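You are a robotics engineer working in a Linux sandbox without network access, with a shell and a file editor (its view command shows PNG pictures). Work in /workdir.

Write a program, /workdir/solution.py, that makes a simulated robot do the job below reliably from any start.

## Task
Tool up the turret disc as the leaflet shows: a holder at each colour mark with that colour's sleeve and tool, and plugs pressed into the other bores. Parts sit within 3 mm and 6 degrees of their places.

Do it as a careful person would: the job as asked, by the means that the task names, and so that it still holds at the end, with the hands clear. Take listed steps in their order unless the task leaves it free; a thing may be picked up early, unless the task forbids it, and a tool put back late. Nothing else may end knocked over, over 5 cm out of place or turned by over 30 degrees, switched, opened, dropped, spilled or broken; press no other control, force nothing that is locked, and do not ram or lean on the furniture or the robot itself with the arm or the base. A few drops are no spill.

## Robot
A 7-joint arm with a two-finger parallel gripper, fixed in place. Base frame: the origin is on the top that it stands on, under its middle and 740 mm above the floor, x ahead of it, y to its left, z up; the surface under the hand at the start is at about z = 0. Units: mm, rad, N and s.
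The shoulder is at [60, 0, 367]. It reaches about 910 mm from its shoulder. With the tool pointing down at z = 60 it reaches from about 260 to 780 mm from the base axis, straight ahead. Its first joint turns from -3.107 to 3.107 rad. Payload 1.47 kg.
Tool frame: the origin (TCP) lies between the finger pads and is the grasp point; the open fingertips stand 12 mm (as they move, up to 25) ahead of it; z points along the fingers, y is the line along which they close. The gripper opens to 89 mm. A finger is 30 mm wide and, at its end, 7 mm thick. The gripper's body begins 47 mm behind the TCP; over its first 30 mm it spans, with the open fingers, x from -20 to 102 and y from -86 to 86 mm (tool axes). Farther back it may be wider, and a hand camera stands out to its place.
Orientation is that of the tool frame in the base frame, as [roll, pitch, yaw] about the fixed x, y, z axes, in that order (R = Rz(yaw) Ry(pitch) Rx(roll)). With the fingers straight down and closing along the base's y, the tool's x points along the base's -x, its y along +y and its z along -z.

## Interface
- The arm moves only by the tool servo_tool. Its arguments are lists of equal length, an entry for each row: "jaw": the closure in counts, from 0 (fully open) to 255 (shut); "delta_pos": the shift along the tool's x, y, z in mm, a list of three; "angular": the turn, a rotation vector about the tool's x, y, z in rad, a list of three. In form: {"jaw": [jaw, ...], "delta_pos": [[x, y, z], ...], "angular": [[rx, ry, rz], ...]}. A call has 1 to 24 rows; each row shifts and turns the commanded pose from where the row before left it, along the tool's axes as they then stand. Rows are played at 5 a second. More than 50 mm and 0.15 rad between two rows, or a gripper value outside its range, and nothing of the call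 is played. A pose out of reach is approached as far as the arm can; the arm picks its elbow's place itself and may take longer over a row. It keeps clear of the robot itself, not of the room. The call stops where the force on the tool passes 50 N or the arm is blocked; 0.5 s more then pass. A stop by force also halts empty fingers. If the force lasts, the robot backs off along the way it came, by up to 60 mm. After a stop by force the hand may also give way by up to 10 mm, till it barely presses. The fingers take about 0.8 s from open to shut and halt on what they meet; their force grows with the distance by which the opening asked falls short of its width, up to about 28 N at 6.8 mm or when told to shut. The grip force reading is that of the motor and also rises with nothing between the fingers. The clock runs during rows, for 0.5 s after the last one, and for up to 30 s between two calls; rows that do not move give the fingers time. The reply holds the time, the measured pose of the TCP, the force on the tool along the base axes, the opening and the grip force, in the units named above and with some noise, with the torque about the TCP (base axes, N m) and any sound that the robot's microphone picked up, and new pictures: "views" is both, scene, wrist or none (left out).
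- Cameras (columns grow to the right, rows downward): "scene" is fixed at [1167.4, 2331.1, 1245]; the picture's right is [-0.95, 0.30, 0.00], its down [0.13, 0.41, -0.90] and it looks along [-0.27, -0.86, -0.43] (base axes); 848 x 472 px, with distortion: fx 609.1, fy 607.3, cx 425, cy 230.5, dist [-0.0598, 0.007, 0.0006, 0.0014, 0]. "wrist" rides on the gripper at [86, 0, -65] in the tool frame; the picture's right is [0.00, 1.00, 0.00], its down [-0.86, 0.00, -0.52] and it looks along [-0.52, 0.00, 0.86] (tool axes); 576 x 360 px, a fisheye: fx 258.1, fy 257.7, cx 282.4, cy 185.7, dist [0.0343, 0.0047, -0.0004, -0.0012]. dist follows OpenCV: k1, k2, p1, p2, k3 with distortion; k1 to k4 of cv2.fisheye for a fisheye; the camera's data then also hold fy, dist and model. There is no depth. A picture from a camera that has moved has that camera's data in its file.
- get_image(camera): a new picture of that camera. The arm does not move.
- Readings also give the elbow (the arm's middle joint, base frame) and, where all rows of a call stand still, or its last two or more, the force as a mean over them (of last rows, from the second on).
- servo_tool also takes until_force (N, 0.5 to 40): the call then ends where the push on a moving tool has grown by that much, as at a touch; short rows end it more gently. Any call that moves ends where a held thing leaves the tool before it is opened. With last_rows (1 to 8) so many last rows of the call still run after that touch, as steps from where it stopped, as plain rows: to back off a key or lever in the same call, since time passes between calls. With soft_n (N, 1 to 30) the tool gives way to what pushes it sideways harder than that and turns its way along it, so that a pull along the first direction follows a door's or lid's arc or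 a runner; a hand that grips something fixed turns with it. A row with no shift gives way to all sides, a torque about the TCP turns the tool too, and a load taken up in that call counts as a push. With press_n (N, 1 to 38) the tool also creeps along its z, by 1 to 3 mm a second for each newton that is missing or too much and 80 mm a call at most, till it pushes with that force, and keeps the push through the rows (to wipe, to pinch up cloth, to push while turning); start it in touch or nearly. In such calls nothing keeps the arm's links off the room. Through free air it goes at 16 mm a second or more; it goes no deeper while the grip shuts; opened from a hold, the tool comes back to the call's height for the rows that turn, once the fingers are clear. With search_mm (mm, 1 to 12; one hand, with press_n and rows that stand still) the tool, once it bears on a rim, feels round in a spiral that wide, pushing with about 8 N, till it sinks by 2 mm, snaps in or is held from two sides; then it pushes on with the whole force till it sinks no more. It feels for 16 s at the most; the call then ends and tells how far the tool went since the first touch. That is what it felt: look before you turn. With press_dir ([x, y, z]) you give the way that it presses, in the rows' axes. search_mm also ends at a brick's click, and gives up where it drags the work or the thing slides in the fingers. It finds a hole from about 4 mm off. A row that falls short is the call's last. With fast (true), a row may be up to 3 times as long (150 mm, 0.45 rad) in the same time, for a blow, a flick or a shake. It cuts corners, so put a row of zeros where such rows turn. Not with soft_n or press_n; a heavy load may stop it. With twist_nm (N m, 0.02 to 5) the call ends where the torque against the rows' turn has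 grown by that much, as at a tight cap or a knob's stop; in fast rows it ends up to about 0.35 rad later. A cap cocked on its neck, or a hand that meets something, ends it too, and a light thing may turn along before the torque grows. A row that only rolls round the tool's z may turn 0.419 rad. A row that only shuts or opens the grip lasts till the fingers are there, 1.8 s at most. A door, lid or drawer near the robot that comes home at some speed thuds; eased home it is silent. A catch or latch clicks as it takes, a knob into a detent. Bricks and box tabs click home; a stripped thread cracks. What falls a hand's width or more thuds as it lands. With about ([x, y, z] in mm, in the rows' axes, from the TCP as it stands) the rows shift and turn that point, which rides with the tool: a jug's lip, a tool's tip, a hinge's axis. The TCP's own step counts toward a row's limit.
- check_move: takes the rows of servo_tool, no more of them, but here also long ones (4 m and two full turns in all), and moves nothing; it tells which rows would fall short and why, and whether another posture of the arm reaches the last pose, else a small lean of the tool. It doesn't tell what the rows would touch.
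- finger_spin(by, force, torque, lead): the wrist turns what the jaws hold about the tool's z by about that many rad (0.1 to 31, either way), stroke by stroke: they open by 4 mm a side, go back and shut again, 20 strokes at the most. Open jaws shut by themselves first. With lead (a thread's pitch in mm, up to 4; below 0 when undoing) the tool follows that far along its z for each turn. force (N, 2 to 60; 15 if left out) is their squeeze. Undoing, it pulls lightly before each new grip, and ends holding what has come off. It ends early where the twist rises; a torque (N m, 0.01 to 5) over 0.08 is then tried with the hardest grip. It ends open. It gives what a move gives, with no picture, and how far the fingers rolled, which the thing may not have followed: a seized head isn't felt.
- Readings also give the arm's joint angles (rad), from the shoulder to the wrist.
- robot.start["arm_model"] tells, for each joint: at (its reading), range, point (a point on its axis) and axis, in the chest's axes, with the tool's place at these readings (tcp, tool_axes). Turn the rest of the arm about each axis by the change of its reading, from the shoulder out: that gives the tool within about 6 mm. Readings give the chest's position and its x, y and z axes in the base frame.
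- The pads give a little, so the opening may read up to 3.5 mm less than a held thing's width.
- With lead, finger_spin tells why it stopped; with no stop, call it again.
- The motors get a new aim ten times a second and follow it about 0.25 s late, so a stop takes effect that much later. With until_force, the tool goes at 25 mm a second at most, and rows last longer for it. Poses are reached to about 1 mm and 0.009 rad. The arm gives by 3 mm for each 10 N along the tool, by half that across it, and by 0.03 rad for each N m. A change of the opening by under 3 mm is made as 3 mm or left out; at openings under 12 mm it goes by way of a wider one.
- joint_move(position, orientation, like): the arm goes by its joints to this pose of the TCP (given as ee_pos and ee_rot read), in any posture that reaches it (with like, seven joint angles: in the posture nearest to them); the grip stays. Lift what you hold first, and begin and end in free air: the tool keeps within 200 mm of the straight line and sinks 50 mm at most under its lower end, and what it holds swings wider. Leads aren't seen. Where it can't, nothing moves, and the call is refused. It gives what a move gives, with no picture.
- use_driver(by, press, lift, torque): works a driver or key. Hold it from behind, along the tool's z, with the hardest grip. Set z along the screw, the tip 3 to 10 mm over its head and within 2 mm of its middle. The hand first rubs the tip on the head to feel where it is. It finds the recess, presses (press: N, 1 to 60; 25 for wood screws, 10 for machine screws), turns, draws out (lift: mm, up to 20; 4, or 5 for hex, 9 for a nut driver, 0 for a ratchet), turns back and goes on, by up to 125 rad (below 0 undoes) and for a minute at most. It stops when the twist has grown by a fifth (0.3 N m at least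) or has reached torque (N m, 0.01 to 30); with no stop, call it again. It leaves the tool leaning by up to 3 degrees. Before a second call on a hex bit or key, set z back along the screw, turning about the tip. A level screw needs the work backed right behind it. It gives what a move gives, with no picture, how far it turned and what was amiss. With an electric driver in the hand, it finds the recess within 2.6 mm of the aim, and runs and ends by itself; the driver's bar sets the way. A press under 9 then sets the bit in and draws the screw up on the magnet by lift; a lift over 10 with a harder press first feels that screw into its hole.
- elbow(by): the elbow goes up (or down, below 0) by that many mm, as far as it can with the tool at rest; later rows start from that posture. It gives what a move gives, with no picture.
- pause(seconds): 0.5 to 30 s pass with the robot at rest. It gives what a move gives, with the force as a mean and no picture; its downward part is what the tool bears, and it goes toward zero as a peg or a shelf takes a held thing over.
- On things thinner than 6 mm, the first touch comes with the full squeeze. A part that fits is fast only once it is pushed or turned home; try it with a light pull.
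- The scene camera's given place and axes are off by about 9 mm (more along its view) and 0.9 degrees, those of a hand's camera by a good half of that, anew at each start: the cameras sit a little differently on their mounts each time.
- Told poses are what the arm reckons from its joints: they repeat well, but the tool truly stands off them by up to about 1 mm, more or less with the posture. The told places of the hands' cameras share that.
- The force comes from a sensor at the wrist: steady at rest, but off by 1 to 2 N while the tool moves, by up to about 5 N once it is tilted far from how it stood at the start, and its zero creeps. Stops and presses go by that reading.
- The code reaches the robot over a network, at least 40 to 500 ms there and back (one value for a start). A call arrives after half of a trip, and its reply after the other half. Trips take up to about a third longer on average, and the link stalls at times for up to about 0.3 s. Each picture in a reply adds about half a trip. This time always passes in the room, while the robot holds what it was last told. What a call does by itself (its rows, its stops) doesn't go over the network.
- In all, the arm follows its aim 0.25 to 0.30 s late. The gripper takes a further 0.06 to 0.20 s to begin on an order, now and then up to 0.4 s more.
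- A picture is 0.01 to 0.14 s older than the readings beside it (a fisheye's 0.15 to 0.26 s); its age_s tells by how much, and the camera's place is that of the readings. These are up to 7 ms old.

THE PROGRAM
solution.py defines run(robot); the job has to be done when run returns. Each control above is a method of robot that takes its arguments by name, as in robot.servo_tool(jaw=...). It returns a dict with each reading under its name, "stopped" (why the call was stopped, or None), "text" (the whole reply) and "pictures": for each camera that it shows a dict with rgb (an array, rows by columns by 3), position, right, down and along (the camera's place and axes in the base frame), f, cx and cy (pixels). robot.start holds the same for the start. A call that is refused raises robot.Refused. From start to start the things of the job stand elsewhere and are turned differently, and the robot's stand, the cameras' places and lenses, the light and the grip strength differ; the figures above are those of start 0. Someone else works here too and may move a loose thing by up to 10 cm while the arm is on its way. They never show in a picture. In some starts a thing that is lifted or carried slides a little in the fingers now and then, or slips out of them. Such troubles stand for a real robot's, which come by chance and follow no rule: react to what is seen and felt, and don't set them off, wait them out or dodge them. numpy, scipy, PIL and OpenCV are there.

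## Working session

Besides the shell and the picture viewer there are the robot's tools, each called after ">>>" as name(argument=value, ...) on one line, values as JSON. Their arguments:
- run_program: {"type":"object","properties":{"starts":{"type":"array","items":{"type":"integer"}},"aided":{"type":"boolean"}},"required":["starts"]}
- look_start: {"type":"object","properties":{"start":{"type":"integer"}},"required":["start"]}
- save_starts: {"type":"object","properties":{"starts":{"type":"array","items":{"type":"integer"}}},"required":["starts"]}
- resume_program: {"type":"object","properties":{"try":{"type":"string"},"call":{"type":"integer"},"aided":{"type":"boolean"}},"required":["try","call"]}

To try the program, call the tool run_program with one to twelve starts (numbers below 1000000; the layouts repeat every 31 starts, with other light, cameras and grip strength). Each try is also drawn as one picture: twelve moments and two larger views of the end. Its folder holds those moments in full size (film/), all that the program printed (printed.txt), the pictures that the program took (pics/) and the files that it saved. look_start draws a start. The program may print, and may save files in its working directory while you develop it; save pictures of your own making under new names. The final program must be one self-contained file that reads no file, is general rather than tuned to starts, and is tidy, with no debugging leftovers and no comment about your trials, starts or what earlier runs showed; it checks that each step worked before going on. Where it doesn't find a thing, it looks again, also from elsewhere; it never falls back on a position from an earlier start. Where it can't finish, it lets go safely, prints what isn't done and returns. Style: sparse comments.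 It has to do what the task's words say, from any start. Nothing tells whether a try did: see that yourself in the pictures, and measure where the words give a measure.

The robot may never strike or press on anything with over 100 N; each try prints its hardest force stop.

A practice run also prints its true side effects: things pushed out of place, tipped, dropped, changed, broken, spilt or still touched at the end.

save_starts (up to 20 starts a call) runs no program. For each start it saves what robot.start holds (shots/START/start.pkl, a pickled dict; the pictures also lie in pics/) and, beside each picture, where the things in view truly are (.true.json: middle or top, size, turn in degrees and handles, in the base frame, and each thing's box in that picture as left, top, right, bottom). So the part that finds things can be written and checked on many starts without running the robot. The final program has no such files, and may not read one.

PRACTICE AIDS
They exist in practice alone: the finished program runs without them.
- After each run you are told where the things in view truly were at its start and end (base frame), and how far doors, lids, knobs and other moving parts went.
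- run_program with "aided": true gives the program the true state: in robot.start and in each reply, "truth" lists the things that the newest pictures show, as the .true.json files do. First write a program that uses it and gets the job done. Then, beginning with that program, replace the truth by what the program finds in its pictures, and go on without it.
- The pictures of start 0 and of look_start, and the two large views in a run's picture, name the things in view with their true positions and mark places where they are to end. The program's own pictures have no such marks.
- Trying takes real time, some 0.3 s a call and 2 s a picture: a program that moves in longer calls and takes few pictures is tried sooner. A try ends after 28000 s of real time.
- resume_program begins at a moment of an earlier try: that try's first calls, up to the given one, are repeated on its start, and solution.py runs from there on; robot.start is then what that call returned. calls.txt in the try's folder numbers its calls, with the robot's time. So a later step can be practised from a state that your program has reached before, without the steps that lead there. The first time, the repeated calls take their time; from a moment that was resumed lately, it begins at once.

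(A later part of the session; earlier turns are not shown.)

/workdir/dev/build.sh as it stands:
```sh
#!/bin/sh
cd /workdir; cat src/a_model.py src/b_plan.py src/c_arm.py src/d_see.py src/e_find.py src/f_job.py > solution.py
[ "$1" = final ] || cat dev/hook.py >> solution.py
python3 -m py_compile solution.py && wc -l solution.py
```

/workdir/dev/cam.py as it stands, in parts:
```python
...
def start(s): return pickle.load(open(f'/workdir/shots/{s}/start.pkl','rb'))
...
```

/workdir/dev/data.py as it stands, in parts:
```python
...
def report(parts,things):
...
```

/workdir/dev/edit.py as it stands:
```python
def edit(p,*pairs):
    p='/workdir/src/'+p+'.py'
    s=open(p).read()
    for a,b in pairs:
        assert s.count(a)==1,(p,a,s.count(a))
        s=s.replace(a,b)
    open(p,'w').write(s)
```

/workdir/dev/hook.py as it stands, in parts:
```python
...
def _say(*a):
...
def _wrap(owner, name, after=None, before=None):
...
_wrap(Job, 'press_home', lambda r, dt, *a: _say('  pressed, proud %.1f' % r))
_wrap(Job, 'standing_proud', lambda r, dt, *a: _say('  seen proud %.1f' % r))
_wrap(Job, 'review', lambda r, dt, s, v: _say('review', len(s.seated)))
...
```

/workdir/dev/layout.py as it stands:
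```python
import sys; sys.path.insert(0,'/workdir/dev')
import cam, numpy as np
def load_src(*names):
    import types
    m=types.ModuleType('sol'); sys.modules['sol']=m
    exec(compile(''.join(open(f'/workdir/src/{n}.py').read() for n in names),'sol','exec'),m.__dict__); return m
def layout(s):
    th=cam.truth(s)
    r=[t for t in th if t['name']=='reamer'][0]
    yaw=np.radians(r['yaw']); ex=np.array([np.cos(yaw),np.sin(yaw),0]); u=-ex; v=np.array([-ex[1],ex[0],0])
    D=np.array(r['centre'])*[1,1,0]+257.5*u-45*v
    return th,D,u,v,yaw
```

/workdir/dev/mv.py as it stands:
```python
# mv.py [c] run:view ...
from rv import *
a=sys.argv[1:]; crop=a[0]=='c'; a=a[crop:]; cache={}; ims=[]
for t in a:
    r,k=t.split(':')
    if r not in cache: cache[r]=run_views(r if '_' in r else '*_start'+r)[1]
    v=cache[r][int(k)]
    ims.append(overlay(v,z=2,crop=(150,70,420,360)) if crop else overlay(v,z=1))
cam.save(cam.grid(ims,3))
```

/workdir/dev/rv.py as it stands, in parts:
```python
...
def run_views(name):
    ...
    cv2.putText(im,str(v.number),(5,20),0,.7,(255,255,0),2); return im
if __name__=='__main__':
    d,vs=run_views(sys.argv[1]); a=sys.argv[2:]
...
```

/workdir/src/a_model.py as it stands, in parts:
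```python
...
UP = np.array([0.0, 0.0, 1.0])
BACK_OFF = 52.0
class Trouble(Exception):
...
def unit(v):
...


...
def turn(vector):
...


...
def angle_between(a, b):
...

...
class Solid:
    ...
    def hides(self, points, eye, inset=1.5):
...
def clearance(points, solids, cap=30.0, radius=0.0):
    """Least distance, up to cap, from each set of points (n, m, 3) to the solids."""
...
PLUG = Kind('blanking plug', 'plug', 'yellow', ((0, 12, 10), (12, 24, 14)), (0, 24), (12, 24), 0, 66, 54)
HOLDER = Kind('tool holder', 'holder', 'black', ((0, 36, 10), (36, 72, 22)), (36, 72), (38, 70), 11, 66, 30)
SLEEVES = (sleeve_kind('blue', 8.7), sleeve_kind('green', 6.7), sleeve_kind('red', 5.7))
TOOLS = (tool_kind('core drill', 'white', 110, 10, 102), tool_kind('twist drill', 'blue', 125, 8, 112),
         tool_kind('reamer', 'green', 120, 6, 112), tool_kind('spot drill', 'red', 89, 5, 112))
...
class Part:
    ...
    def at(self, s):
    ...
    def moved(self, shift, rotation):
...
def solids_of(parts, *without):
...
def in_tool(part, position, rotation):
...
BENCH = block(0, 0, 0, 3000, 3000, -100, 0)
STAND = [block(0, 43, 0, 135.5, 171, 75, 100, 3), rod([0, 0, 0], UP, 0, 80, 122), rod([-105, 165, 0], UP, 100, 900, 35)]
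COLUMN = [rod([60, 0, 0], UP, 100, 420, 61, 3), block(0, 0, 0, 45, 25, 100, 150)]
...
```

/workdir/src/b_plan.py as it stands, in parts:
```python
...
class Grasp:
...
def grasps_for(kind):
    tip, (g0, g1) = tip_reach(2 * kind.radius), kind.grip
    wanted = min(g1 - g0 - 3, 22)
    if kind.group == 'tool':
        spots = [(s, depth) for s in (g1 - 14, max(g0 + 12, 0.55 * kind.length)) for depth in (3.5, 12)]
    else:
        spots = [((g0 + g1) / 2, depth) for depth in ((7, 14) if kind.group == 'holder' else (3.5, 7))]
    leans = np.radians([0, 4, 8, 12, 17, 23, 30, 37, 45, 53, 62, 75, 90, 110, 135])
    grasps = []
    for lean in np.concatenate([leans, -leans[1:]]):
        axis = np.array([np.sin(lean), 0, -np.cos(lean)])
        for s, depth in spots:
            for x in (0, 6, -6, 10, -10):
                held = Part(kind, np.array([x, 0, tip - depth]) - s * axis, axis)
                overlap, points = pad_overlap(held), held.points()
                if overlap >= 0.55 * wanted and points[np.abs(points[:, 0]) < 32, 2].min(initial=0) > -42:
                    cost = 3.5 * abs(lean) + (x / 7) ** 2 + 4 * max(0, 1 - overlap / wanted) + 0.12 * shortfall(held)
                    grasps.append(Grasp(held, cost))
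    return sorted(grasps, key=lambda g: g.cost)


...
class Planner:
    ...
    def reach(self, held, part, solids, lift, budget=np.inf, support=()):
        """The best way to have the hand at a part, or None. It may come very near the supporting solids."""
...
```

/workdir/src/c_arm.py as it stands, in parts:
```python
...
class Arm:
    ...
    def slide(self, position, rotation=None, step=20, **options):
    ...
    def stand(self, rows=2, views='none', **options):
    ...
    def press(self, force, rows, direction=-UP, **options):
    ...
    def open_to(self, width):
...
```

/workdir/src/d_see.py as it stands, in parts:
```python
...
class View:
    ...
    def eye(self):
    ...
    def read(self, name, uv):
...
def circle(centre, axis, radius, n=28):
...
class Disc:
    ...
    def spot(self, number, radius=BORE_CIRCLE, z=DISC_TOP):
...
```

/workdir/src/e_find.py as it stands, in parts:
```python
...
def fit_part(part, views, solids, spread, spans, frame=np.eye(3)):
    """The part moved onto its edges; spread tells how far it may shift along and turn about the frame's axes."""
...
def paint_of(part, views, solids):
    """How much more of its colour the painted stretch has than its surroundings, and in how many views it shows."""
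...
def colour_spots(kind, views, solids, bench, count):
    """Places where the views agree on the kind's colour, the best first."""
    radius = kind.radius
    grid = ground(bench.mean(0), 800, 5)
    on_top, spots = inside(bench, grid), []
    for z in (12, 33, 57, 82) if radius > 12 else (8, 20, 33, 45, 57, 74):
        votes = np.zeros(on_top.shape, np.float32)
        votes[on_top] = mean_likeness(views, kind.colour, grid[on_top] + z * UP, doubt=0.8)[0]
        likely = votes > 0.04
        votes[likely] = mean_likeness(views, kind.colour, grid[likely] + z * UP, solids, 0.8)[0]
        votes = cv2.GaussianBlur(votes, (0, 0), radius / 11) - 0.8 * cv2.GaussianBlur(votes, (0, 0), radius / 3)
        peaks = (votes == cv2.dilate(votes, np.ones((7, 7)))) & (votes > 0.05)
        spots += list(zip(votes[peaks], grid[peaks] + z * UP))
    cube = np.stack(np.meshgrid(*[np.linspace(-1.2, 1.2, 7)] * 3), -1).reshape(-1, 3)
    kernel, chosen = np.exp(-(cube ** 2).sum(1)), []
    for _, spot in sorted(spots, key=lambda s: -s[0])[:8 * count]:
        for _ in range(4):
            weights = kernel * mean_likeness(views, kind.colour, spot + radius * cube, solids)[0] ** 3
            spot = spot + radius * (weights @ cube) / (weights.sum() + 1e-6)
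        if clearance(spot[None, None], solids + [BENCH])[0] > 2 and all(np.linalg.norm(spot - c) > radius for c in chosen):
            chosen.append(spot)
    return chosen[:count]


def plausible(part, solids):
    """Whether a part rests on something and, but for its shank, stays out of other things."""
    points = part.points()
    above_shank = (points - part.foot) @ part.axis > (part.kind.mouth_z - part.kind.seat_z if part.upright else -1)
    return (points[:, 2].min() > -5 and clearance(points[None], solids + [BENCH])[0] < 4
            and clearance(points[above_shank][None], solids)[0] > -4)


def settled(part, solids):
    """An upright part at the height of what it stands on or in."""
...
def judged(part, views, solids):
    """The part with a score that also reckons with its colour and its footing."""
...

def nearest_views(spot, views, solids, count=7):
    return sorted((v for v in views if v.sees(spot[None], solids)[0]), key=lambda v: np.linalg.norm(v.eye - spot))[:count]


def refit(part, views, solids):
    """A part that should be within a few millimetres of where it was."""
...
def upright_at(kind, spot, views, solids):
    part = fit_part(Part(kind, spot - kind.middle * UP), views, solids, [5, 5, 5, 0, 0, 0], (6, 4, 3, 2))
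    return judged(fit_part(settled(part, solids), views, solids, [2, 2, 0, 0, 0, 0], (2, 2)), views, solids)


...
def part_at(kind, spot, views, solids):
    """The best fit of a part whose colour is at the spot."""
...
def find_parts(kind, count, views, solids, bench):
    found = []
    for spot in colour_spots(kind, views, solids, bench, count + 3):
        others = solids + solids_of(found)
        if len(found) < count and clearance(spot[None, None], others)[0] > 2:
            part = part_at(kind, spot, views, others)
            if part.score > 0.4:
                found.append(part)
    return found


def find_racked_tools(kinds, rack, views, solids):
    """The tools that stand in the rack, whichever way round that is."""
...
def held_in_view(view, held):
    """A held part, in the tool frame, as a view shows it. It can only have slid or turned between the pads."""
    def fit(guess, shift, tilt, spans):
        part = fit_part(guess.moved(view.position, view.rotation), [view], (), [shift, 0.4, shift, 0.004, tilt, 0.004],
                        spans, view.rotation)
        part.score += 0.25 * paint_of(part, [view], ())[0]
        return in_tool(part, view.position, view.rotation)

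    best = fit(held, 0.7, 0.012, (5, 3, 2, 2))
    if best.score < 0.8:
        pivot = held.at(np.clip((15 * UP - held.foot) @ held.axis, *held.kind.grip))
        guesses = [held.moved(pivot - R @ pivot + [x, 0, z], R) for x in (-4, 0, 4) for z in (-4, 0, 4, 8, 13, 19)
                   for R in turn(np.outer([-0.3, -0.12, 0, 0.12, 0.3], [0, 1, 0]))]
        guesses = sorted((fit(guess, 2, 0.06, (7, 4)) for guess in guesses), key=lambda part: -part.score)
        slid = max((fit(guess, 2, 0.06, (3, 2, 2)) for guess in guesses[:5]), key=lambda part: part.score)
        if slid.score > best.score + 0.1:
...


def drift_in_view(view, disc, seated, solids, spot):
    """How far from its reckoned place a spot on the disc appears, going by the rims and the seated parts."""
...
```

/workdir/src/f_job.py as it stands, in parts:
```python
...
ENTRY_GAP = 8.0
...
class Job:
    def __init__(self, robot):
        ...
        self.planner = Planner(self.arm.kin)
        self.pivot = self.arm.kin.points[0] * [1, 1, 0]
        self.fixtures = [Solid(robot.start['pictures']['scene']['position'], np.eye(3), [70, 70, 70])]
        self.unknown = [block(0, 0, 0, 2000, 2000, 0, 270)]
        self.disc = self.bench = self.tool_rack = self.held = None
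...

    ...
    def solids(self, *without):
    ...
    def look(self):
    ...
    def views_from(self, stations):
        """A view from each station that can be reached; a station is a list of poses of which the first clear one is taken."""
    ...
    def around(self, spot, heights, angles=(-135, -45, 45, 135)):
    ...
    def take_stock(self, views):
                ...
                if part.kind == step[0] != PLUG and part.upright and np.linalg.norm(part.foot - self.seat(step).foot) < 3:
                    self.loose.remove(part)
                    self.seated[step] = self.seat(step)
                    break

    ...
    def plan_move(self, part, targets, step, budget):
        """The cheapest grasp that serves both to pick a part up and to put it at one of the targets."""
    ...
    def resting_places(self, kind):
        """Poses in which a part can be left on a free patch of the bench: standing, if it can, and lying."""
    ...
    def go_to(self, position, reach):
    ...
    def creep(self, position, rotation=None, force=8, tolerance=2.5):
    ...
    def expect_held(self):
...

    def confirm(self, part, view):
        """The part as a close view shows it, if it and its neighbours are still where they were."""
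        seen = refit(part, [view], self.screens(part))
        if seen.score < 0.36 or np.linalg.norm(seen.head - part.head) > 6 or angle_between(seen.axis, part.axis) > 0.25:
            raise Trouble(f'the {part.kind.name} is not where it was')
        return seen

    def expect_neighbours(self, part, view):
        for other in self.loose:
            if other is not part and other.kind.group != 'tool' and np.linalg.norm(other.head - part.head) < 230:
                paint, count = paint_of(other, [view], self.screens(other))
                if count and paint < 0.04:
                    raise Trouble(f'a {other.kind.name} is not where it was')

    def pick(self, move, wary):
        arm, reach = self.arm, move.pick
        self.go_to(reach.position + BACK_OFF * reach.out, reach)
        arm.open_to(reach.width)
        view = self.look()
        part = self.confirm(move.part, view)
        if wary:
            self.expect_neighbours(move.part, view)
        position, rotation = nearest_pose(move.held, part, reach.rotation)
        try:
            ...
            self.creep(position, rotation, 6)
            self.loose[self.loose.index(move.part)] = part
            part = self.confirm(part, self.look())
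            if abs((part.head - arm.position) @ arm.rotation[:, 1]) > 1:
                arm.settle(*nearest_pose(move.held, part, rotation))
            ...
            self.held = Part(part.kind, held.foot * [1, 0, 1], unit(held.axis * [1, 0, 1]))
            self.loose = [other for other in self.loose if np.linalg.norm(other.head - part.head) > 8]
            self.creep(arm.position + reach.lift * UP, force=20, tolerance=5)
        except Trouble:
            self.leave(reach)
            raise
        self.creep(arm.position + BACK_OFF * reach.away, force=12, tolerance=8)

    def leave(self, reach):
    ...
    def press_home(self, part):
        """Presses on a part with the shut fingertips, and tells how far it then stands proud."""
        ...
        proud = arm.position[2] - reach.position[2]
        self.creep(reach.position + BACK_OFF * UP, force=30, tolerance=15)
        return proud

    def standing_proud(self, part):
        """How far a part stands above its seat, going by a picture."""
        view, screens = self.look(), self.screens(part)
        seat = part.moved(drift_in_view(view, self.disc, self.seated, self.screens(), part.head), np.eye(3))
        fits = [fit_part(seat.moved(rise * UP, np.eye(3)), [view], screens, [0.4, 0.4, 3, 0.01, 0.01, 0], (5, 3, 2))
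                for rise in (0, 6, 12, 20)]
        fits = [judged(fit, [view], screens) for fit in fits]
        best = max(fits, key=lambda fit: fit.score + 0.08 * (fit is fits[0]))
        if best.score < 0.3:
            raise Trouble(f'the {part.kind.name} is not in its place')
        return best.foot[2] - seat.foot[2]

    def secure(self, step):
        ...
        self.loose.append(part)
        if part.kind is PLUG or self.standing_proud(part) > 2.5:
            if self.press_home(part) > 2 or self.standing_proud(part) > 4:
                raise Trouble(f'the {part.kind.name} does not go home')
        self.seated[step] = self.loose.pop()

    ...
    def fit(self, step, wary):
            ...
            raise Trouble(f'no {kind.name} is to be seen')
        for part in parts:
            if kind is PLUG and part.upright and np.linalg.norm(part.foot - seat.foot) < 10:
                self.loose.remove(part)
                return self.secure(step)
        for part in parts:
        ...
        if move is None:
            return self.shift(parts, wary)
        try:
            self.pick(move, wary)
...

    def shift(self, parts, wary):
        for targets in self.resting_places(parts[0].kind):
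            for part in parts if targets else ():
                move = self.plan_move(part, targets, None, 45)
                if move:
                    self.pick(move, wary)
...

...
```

View /workdir/dev/v.png

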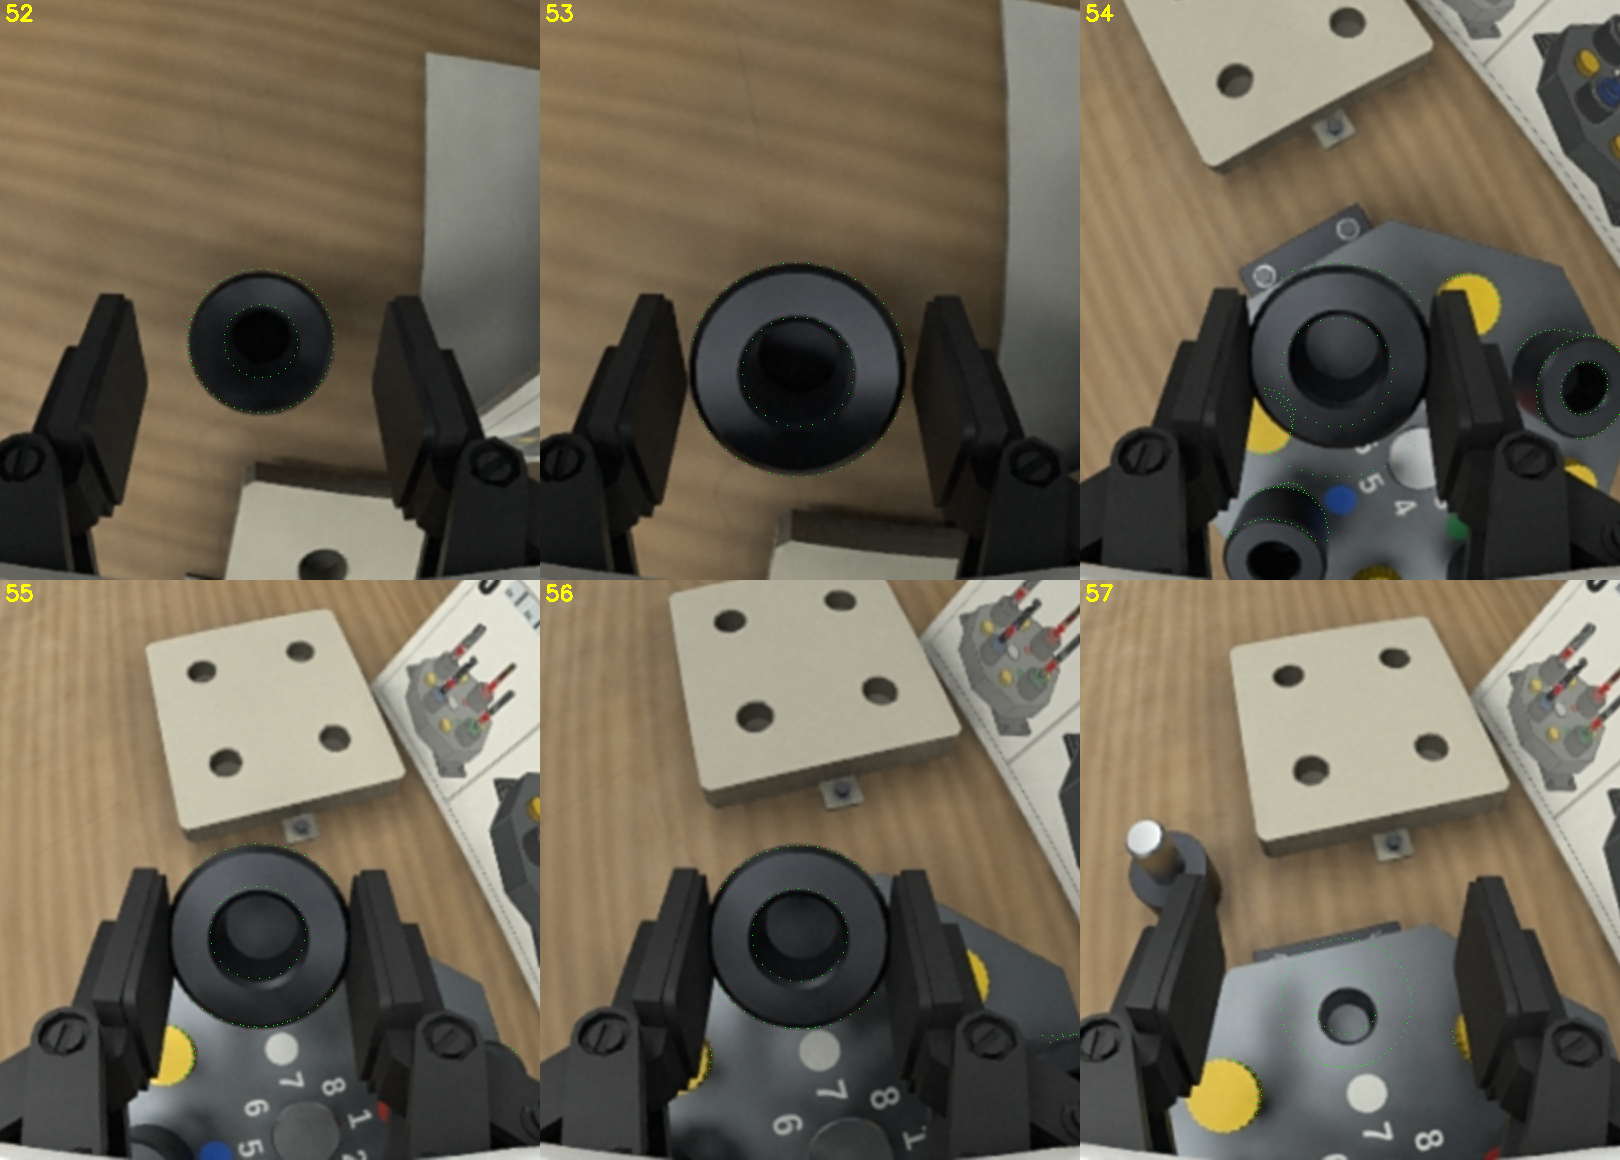

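```bash
cd /workdir/dev && python3 - <<'EOF'
from edit import edit
edit('e_find',
('''        if clearance(spot[None, None], solids + [BENCH])[0] > 2 and all(np.linalg.norm(spot - c) > radius for c in chosen):
''','''        apart = all(np.linalg.norm(spot - other) > radius for other in chosen)
        if apart and spot[2] > 0 and clearance(spot[None, None], solids)[0] > 0.3 * radius:
'''),
('''    points = part.points()
    above_shank = (points - part.foot) @ part.axis > (part.kind.mouth_z - part.kind.seat_z if part.upright else -1)
    return (points[:, 2].min() > -5 and clearance(points[None], solids + [BENCH])[0] < 4
            and clearance(points[above_shank][None], solids)[0] > -4)
''','''    kind, points = part.kind, part.points()
    shank = kind.mouth_z - kind.seat_z if part.upright else -1
    core = part.at(np.linspace(max(shank, 0) + 6, kind.length - 3, 8)[:, None])
    free = np.concatenate([core, points[(points - part.foot) @ part.axis > shank]])
    return points[:, 2].min() > -5 and clearance(points[None], solids + [BENCH])[0] < 4 and clearance(free[None], solids)[0] > -4
'''),
('''    part = fit_part(Part(kind, spot - kind.middle * UP), views, solids, [5, 5, 5, 0, 0, 0], (6, 4, 3, 2))
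    return judged(fit_part(settled(part, solids), views, solids, [2, 2, 0, 0, 0, 0], (2, 2)), views, solids)
''','''    fits = []
    for rise in (0, -8, 6):
        part = fit_part(Part(kind, spot + (rise - kind.middle) * UP), views, solids, [5, 5, 5, 0, 0, 0], (6, 4, 3, 2))
        fits.append(judged(fit_part(settled(part, solids), views, solids, [2, 2, 0, 0, 0, 0], (2, 2)), views, solids))
    return max(fits, key=lambda part: part.score)
'''),
('''    for spot in colour_spots(kind, views, solids, bench, count + 3):
        others = solids + solids_of(found)
        if len(found) < count and clearance(spot[None, None], others)[0] > 2:
            part = part_at(kind, spot, views, others)
            if part.score > 0.4:
                found.append(part)
    return found
''','''    for spot in colour_spots(kind, views, solids, bench, count + 5):
        others = solids + solids_of(found)
        if sum(part.score > 0.65 for part in found) < count and clearance(spot[None, None], others)[0] > 0.3 * kind.radius:
            part = part_at(kind, spot, views, others)
            if part.score > 0.4:
                found.append(part)
    return sorted(found, key=lambda part: -part.score)[:count]
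'''),
('''        part.score += 0.25 * paint_of(part, [view], ())[0]
        return in_tool(part, view.position, view.rotation)
''','''        part.score += 0.25 * paint_of(part, [view], ())[0] - 0.4 * angle_between(part.axis, view.rotation @ held.axis)
        return in_tool(part, view.position, view.rotation)
'''),
('''        guesses = [held.moved(pivot - R @ pivot + [x, 0, z], R) for x in (-4, 0, 4) for z in (-4, 0, 4, 8, 13, 19)
                   for R in turn(np.outer([-0.3, -0.12, 0, 0.12, 0.3], [0, 1, 0]))]
        guesses = sorted((fit(guess, 2, 0.06, (7, 4)) for guess in guesses), key=lambda part: -part.score)
''','''        down = unit(-UP @ view.rotation * [1, 0, 1])
        shifts = [s * down + t * np.cross(down, [0, 1, 0]) for s in (-4, 0, 4, 8, 13, 18, 24) for t in (-5, 0, 5)]
        guesses = [held.moved(pivot - R @ pivot + shift, R) for shift in shifts
                   for R in turn(np.outer([-0.3, -0.12, 0, 0.12, 0.3], [0, 1, 0]))]
        guesses = sorted((fit(guess, 2, 0.06, (7, 4)) for guess in guesses), key=lambda part: -part.score)
'''),
('''def nearest_views(spot''','''def in_sight(part, eye, solids):
    points = circle(part.at(part.kind.painted[1]), part.axis, part.kind.radius, 12)[0]
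    hidden = np.any([solid.hides(points, eye, 0) for solid in solids], 0)
    return hidden.mean() < 0.3


def nearest_views(spot'''))
edit('b_plan',
('''                    grasps.append(Grasp(held, cost))''','''                    seen_end_on = 0.45 < lean < 1.2
                    grasps.append(Grasp(held, cost + seen_end_on))'''))
edit('f_job',
('''        self.pivot = self.arm.kin.points[0] * [1, 1, 0]
''','''        self.pivot = self.arm.kin.points[0] * [1, 1, 0]
        self.eye = (robot.start['pictures']['wrist']['position'] - self.arm.position) @ self.arm.rotation
'''),
('''    def confirm(self, part, view):
        """The part as a close view shows it, if it and its neighbours are still where they were."""
        seen = refit(part, [view], self.screens(part))
        if seen.score < 0.36 or np.linalg.norm(seen.head - part.head) > 6 or angle_between(seen.axis, part.axis) > 0.25:
            raise Trouble(f'the {part.kind.name} is not where it was')
        return seen
''','''    def confirm(self, part, view):
        """Brings the place of a loose part up to date, if the view shows it about where it was."""
        if in_sight(part, view.eye, self.screens(part)):
            seen = refit(part, [view], self.screens(part))
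            if seen.score < 0.28 or np.linalg.norm(seen.head - part.head) > 6 or angle_between(seen.axis, part.axis) > 0.25:
                raise Trouble(f'the {part.kind.name} is not where it was')
            part.foot, part.axis = seen.foot, seen.axis

    def peek_at(self, part):
        """Checks on a part from a place where nothing hides it."""
        stations = self.around(part.head, (180, 210, 250, 300), (0, -45, 45, -90, 90))
        poses = [(p, R) for station in stations for p, R in station if in_sight(part, p + R @ self.eye, self.screens(part))]
        for view in self.views_from([poses] if poses else []):
            self.confirm(part, view)
'''),
('''        arm, reach = self.arm, move.pick
        self.go_to(reach.position + BACK_OFF * reach.out, reach)
        arm.open_to(reach.width)
        view = self.look()
        part = self.confirm(move.part, view)
        if wary:
            self.expect_neighbours(move.part, view)
''','''        arm, reach, part = self.arm, move.pick, move.part
        hover = reach.position + BACK_OFF * reach.out
        if not in_sight(part, hover + reach.rotation @ self.eye, self.screens(part)):
            self.peek_at(part)
        self.go_to(hover, reach)
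        arm.open_to(reach.width)
        view = self.look()
        self.confirm(part, view)
        if wary:
            self.expect_neighbours(part, view)
'''),
('''            self.loose[self.loose.index(move.part)] = part
            part = self.confirm(part, self.look())
''','''            self.confirm(part, self.look())
'''),
('''            self.loose = [other for other in self.loose if np.linalg.norm(other.head - part.head) > 8]
''','''            self.loose.remove(part)
'''),
('''        except Trouble:
            self.leave(reach)
            raise
''','''        except Trouble:
            self.loose += [part] * (part not in self.loose)
            self.leave(reach)
            raise
'''),
('''        for _ in range(4):
            arm.slide(np.array([*arm.position[:2], level - depth - 3 * (short == 0)]), step=2.5, until_force=9)
            self.expect_held()
            sunk = level - arm.position[2]
            if sunk > min(depth - 2.5, 3 if kind is PLUG else 11):
                break
            if sunk < 3:
                arm.press(10, 3, search_mm=4)
            else:
                arm.stand(5, soft_n=2)
        else:
            self.creep(position + ENTRY_GAP * UP, force=25, tolerance=6)
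            raise Trouble(f'the {kind.name} does not go in')
        if kind is PLUG and short == 0:
            arm.press(18, 5)
''','''        for attempt in range(4):
            arm.slide(np.array([*arm.position[:2], level - depth - 3 * (short == 0)]), step=2.5, until_force=9)
            self.expect_held()
            sunk = level - arm.position[2]
            entered = sunk > min(depth - 2.5, 3 if kind is PLUG else 11)
            if entered or attempt == 3:
                break
            if sunk < 3:
                arm.press(10, 3, search_mm=4)
            else:
                arm.stand(5, soft_n=2)
        if not entered or attempt and self.rise_seen(self.seat(step)) is None:
            arm.slide(np.array([*arm.position[:2], level + 2 * ENTRY_GAP]), step=5)
            raise Trouble(f'the {kind.name} does not go in')
        if kind is PLUG and short == 0:
            arm.press(18, 5)
'''),
('''        self.creep(reach.position + BACK_OFF * UP, force=30, tolerance=15)
        return proud
''','''        arm.slide(reach.position + BACK_OFF * UP, step=10)
        return proud
'''),
('''    def standing_proud(self, part):
        """How far a part stands above its seat, going by a picture."""
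        view, screens = self.look(), self.screens(part)
        seat = part.moved(drift_in_view(view, self.disc, self.seated, self.screens(), part.head), np.eye(3))
        fits = [fit_part(seat.moved(rise * UP, np.eye(3)), [view], screens, [0.4, 0.4, 3, 0.01, 0.01, 0], (5, 3, 2))
                for rise in (0, 6, 12, 20)]
        fits = [judged(fit, [view], screens) for fit in fits]
        best = max(fits, key=lambda fit: fit.score + 0.08 * (fit is fits[0]))
        if best.score < 0.3:
            raise Trouble(f'the {part.kind.name} is not in its place')
        return best.foot[2] - seat.foot[2]
''','''    def rise_seen(self, part):
        """How far above its seat a picture shows a part, or None if it is not in line with its bore."""
        view, screens = self.look(), self.solids(part) + STAND
        drift = drift_in_view(view, self.disc, self.seated, self.screens() + part.solids(), part.head)
        return rise_in_view(view, part.moved(drift, np.eye(3)), screens)

    def looks_home(self, part, tolerance):
        rise = self.rise_seen(part)
        if rise is None:
            raise Trouble(f'the {part.kind.name} is not in its place')
        return rise < tolerance
'''),
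('''        if part.kind is PLUG or self.standing_proud(part) > 2.5:
            if self.press_home(part) > 2 or self.standing_proud(part) > 4:
''','''        if part.kind is PLUG or not self.looks_home(part, 2.5):
            if self.press_home(part) > 2 or not self.looks_home(part, 4):
'''),
('''            return self.shift(parts, wary)
''','''            return self.shift(sorted(parts, key=lambda part: np.linalg.norm(part.head - seat.head)), wary)
'''),
('''        for targets in self.resting_places(parts[0].kind):
            for part in parts if targets else ():
                move = self.plan_move(part, targets, None, 45)
''','''        for part in parts:
            for targets in filter(None, self.resting_places(part.kind)):
                move = self.plan_move(part, targets, None, 45)
'''))
s=open('../src/e_find.py').read()
s=s.replace('''def drift_in_view(''','''def rise_in_view(view, seat, solids):
    fits = [fit_part(seat.moved(rise * UP, np.eye(3)), [view], solids, [0.4, 0.4, 3, 0.01, 0.01, 0], (5, 3, 2))
            for rise in (0, 6, 12, 18, 24)]
    fits = [judged(fit, [view], solids) for fit in fits]
    best = max(fits, key=lambda fit: fit.score + 0.08 * (fit is fits[0]))
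    in_line = best.score > 0.25 and np.hypot(*(best.head - seat.head)[:2]) < 3
    return best.foot[2] - seat.foot[2] if in_line else None


def drift_in_view(''')
open('../src/e_find.py','w').write(s)
s=open('hook.py').read()
s=s.replace("_wrap(Job, 'standing_proud', lambda r, dt, *a: _say('  seen proud %.1f' % r))","_wrap(Job, 'rise_seen', lambda r, dt, *a: _say('  seen proud', r and round(r, 1), 'v%d' % (len(_views) - 1)))\n_wrap(Job, 'peek_at', before=lambda *a: _say('  peek'))")
open('hook.py','w').write(s)
EOF
cat t5.py; cat data.py | head -50
```

```text
from data import *
for f in FILES[int(sys.argv[1])::2]:
    d,c,vs,D,disc,bench,lf,R,sol=fixed(f); print(f[14:26]); t0=time.time()
    ps=find_racked_tools(TOOLS,R[0],vs,sol); sol=sol+[s for p in ps for s in p.solids()]
    print('   ',len(ps),report(ps,d['things']),'%.1fs'%(time.time()-t0),flush=True)
    for kinds,n in (([HOLDER],4),([PLUG],4),(SLEEVES,1)):
        t0=time.time(); pp=[]
        for kind in kinds:
            ps=find_parts(kind,n,vs,sol,bench); sol=sol+[s for p in ps for s in p.solids()]; pp+=ps
        print('   ',len(pp),report(pp,d['things']),'%.1fs'%(time.time()-t0),flush=True)
from layout import *
import glob,pickle,cv2,time,os
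S=load_src('a_model','b_plan','c_arm','d_see',*(['e_find'] if os.path.exists('/workdir/src/e_find.py') else [])); globals().update({k:v for k,v in vars(S).items() if not k.startswith('__')})
K={k.name:k for k in (PLUG,HOLDER)+SLEEVES+TOOLS}
np.set_printoptions(suppress=True,linewidth=220,precision=2)
FILES=sorted(glob.glob('/workdir/runs/01[01]_*/survey.pkl'))
def load(f):
    d=pickle.load(open(f,'rb')); c=Camera()
    vs=[View(c,o['pictures']['wrist'],np.array(o['ee_pos']),Rotation.from_euler('xyz',o['ee_rot']).as_matrix(),o['width']) for o in d['log']]
    for v,o in zip(vs,d['log']): v.tag=o['tag']
    r=[t for t in d['things'] if t['name']=='reamer'][0]
    yaw=np.radians(r['yaw']); D=np.array(r['centre'])*[1,1,0]-257.5*heading(yaw)-45*heading(yaw+np.pi/2)
    return d,c,vs,np.array([*D[:2],wrap(yaw+np.pi/2)])
def draw(v,pts,col=(0,255,0),im=None,z=2):
    if im is None: im=cv2.resize(np.clip(v.map('image')*120,0,255).astype(np.uint8),None,fx=z,fy=z,interpolation=cv2.INTER_CUBIC)
    for u in v.project(pts):
        x,y=np.round((u+.5)*z-.5).astype(int)
        if 0<=x<im.shape[1] and 0<=y<im.shape[0]: im[y,x]=col
    return im
def true_leaflet(d):
    t=[t for t in d['things'] if t['name']=='leaflet'][0]; ly=np.radians(t['yaw'])+np.pi/2
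    return np.array([*(np.array(t['centre'])-96*heading(ly))[:2],wrap(ly)])
def calibrated(f):
    d,c,vs,D=load(f); c.balance(vs[:3])
    d1=calibrate(c,[v for v in vs if v.tag!='close']); m1=c.mount.copy()
    disc=calibrate(c,vs)
    return d,c,vs,D,disc,(m1,d1.pose)
def fixed(f):
    d,c,vs,D=load(f); m,g,pose,marks,bench,lf,R=pickle.load(open(f.replace('survey','fix'),'rb'))
    c.mount,c.gain=m,g; disc=Disc(pose,marks)
    sol=disc_solids(*disc.pose)+STAND+COLUMN+leaflet_solids(*lf)+rack_solids(*R[0],TOOL_RACK)+rack_solids(*R[1],HOLDER_RACK)
    return d,c,vs,D,disc,bench,lf,R,sol
def report(parts,things):
    out=[]
    for p in parts:
        ts=[t for t in things if t['name']==p.kind.name]
        mid=p.at(p.kind.length/2)
        if not ts: out.append('%s ? %.2f'%(p.kind.name,p.score)); continue
        t=min(ts,key=lambda t:np.linalg.norm(mid-t['centre']))
        out.append('%s %.2f %s t%.0f/%d'%(p.kind.name[:6],p.score,(mid-t['centre']).round(1),np.degrees(np.arccos(p.axis[2])),t['tilt']))
    return ' | '.join(out)
```

```bash
cd /workdir/dev && cat > t9.py <<'EOF'
# t9.py RUN [k...]: re-run the part finder on the surveys of a run
from rv import *
def surveys(vs):
    out=[[]]
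    for v in vs:
        if v.width>85 and v.held is None: out[-1].append(v)
        elif out[-1]: out.append([])
    return [g for g in out if len(g)>7]
if __name__=='__main__':
  for name in sys.argv[1:]:
    name,_,which=name.partition(':')
    d,vs=run_views(name); disc=Disc(*d['disc'])
    for n,g in enumerate(surveys(vs)):
        if which and str(n) not in which.split(','): continue
        t0=time.time(); g=g[:24]; seated=g[-1].seated
        things={}
        for v in g:
            for t in v.o['truth'] or []: things[(t['name'],*np.round(t['centre'],-1))]=t
        wanted=[PLUG]*4+[HOLDER]*4+list(SLEEVES+TOOLS)
        for k,b in seated: wanted.remove(k)
        sol=d['fix']+STAND+COLUMN+solids_of(seated.values())
        ps=find_racked_tools([k for k in TOOLS if k in wanted],d['rack'],g,sol)
        for kind in (HOLDER,PLUG)+SLEEVES+TOOLS:
            m=wanted.count(kind)-sum(p.kind==kind for p in ps)
            if m: ps+=find_parts(kind,m,g,sol+solids_of(ps),d['bench'])
        rep=report(ps,list(things.values())).split(' | ')
        def bad(r):
            try: return float(r.split('[')[0].split()[-1])<0.6 or np.abs(np.array(r.split('[')[1].split(']')[0].split(),float)).max()>2
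            except Exception: return True
        print(name,n,'v%d'%g[0].number,len(g),'%d/%d'%(len(ps),len(wanted)),[r for r in rep if bad(r)],'%.0fs'%(time.time()-t0),flush=True)
        for v in g: v.maps.clear()
EOF
export OMP_NUM_THREADS=1; python3 t9.py 014_start82:0,1,2 014_start52:0,1,2 014_start15:0,1 014_start5 > f1.txt 2>&1 & python3 t9.py 014_start48:0,1 014_start54:0,1 014_start33:0,1 014_start3 > f2.txt 2>&1; wait; cat f1.txt f2.txt
```

```text
014_start82 0 v0 16 15/15 ['core d 0.62 [2.5 0.4 0. ] t0/0'] 34s
014_start82 1 v23 15 14/14 [] 30s
014_start82 2 v48 24 12/12 [] 51s
014_start52 0 v0 12 15/15 [] 28s
014_start52 1 v14 11 15/15 [] 26s
014_start52 2 v35 24 13/13 [] 55s
014_start15 0 v0 17 15/15 [] 38s
014_start15 1 v26 15 14/14 [] 32s
014_start5 0 v0 16 15/15 [] 31s
014_start5 1 v58 15 8/8 [] 22s
014_start5 2 v76 15 8/8 [] 26s
014_start48 0 v0 16 15/15 [] 31s
014_start48 1 v63 15 6/6 [] 12s
014_start54 0 v0 16 15/15 ['tool h 0.91 [2.1 0.3 0. ] t0/0', 'tool h 0.90 [ 2.2 -0.2  0. ] t0/0', 'blanki 1.07 [ 2.2 -0.   0. ] t0/0', 'blanki 0.97 [ 2.5 -0.4  0. ] t0/0'] 33s
014_start54 1 v24 15 14/14 ['tool h 0.92 [2.1 0.8 0. ] t0/0', 'tool h 0.91 [2.2 0.  0. ] t0/0', 'blanki 0.98 [ 2.3 -0.1  0. ] t0/0'] 30s
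014_start33 0 v0 16 15/15 [] 32s
014_start33 1 v60 15 7/7 [] 16s
014_start3 0 v0 16 15/15 [] 37s
```

```bash
cd /workdir && dev/build.sh
```

```text
1796 solution.py
```

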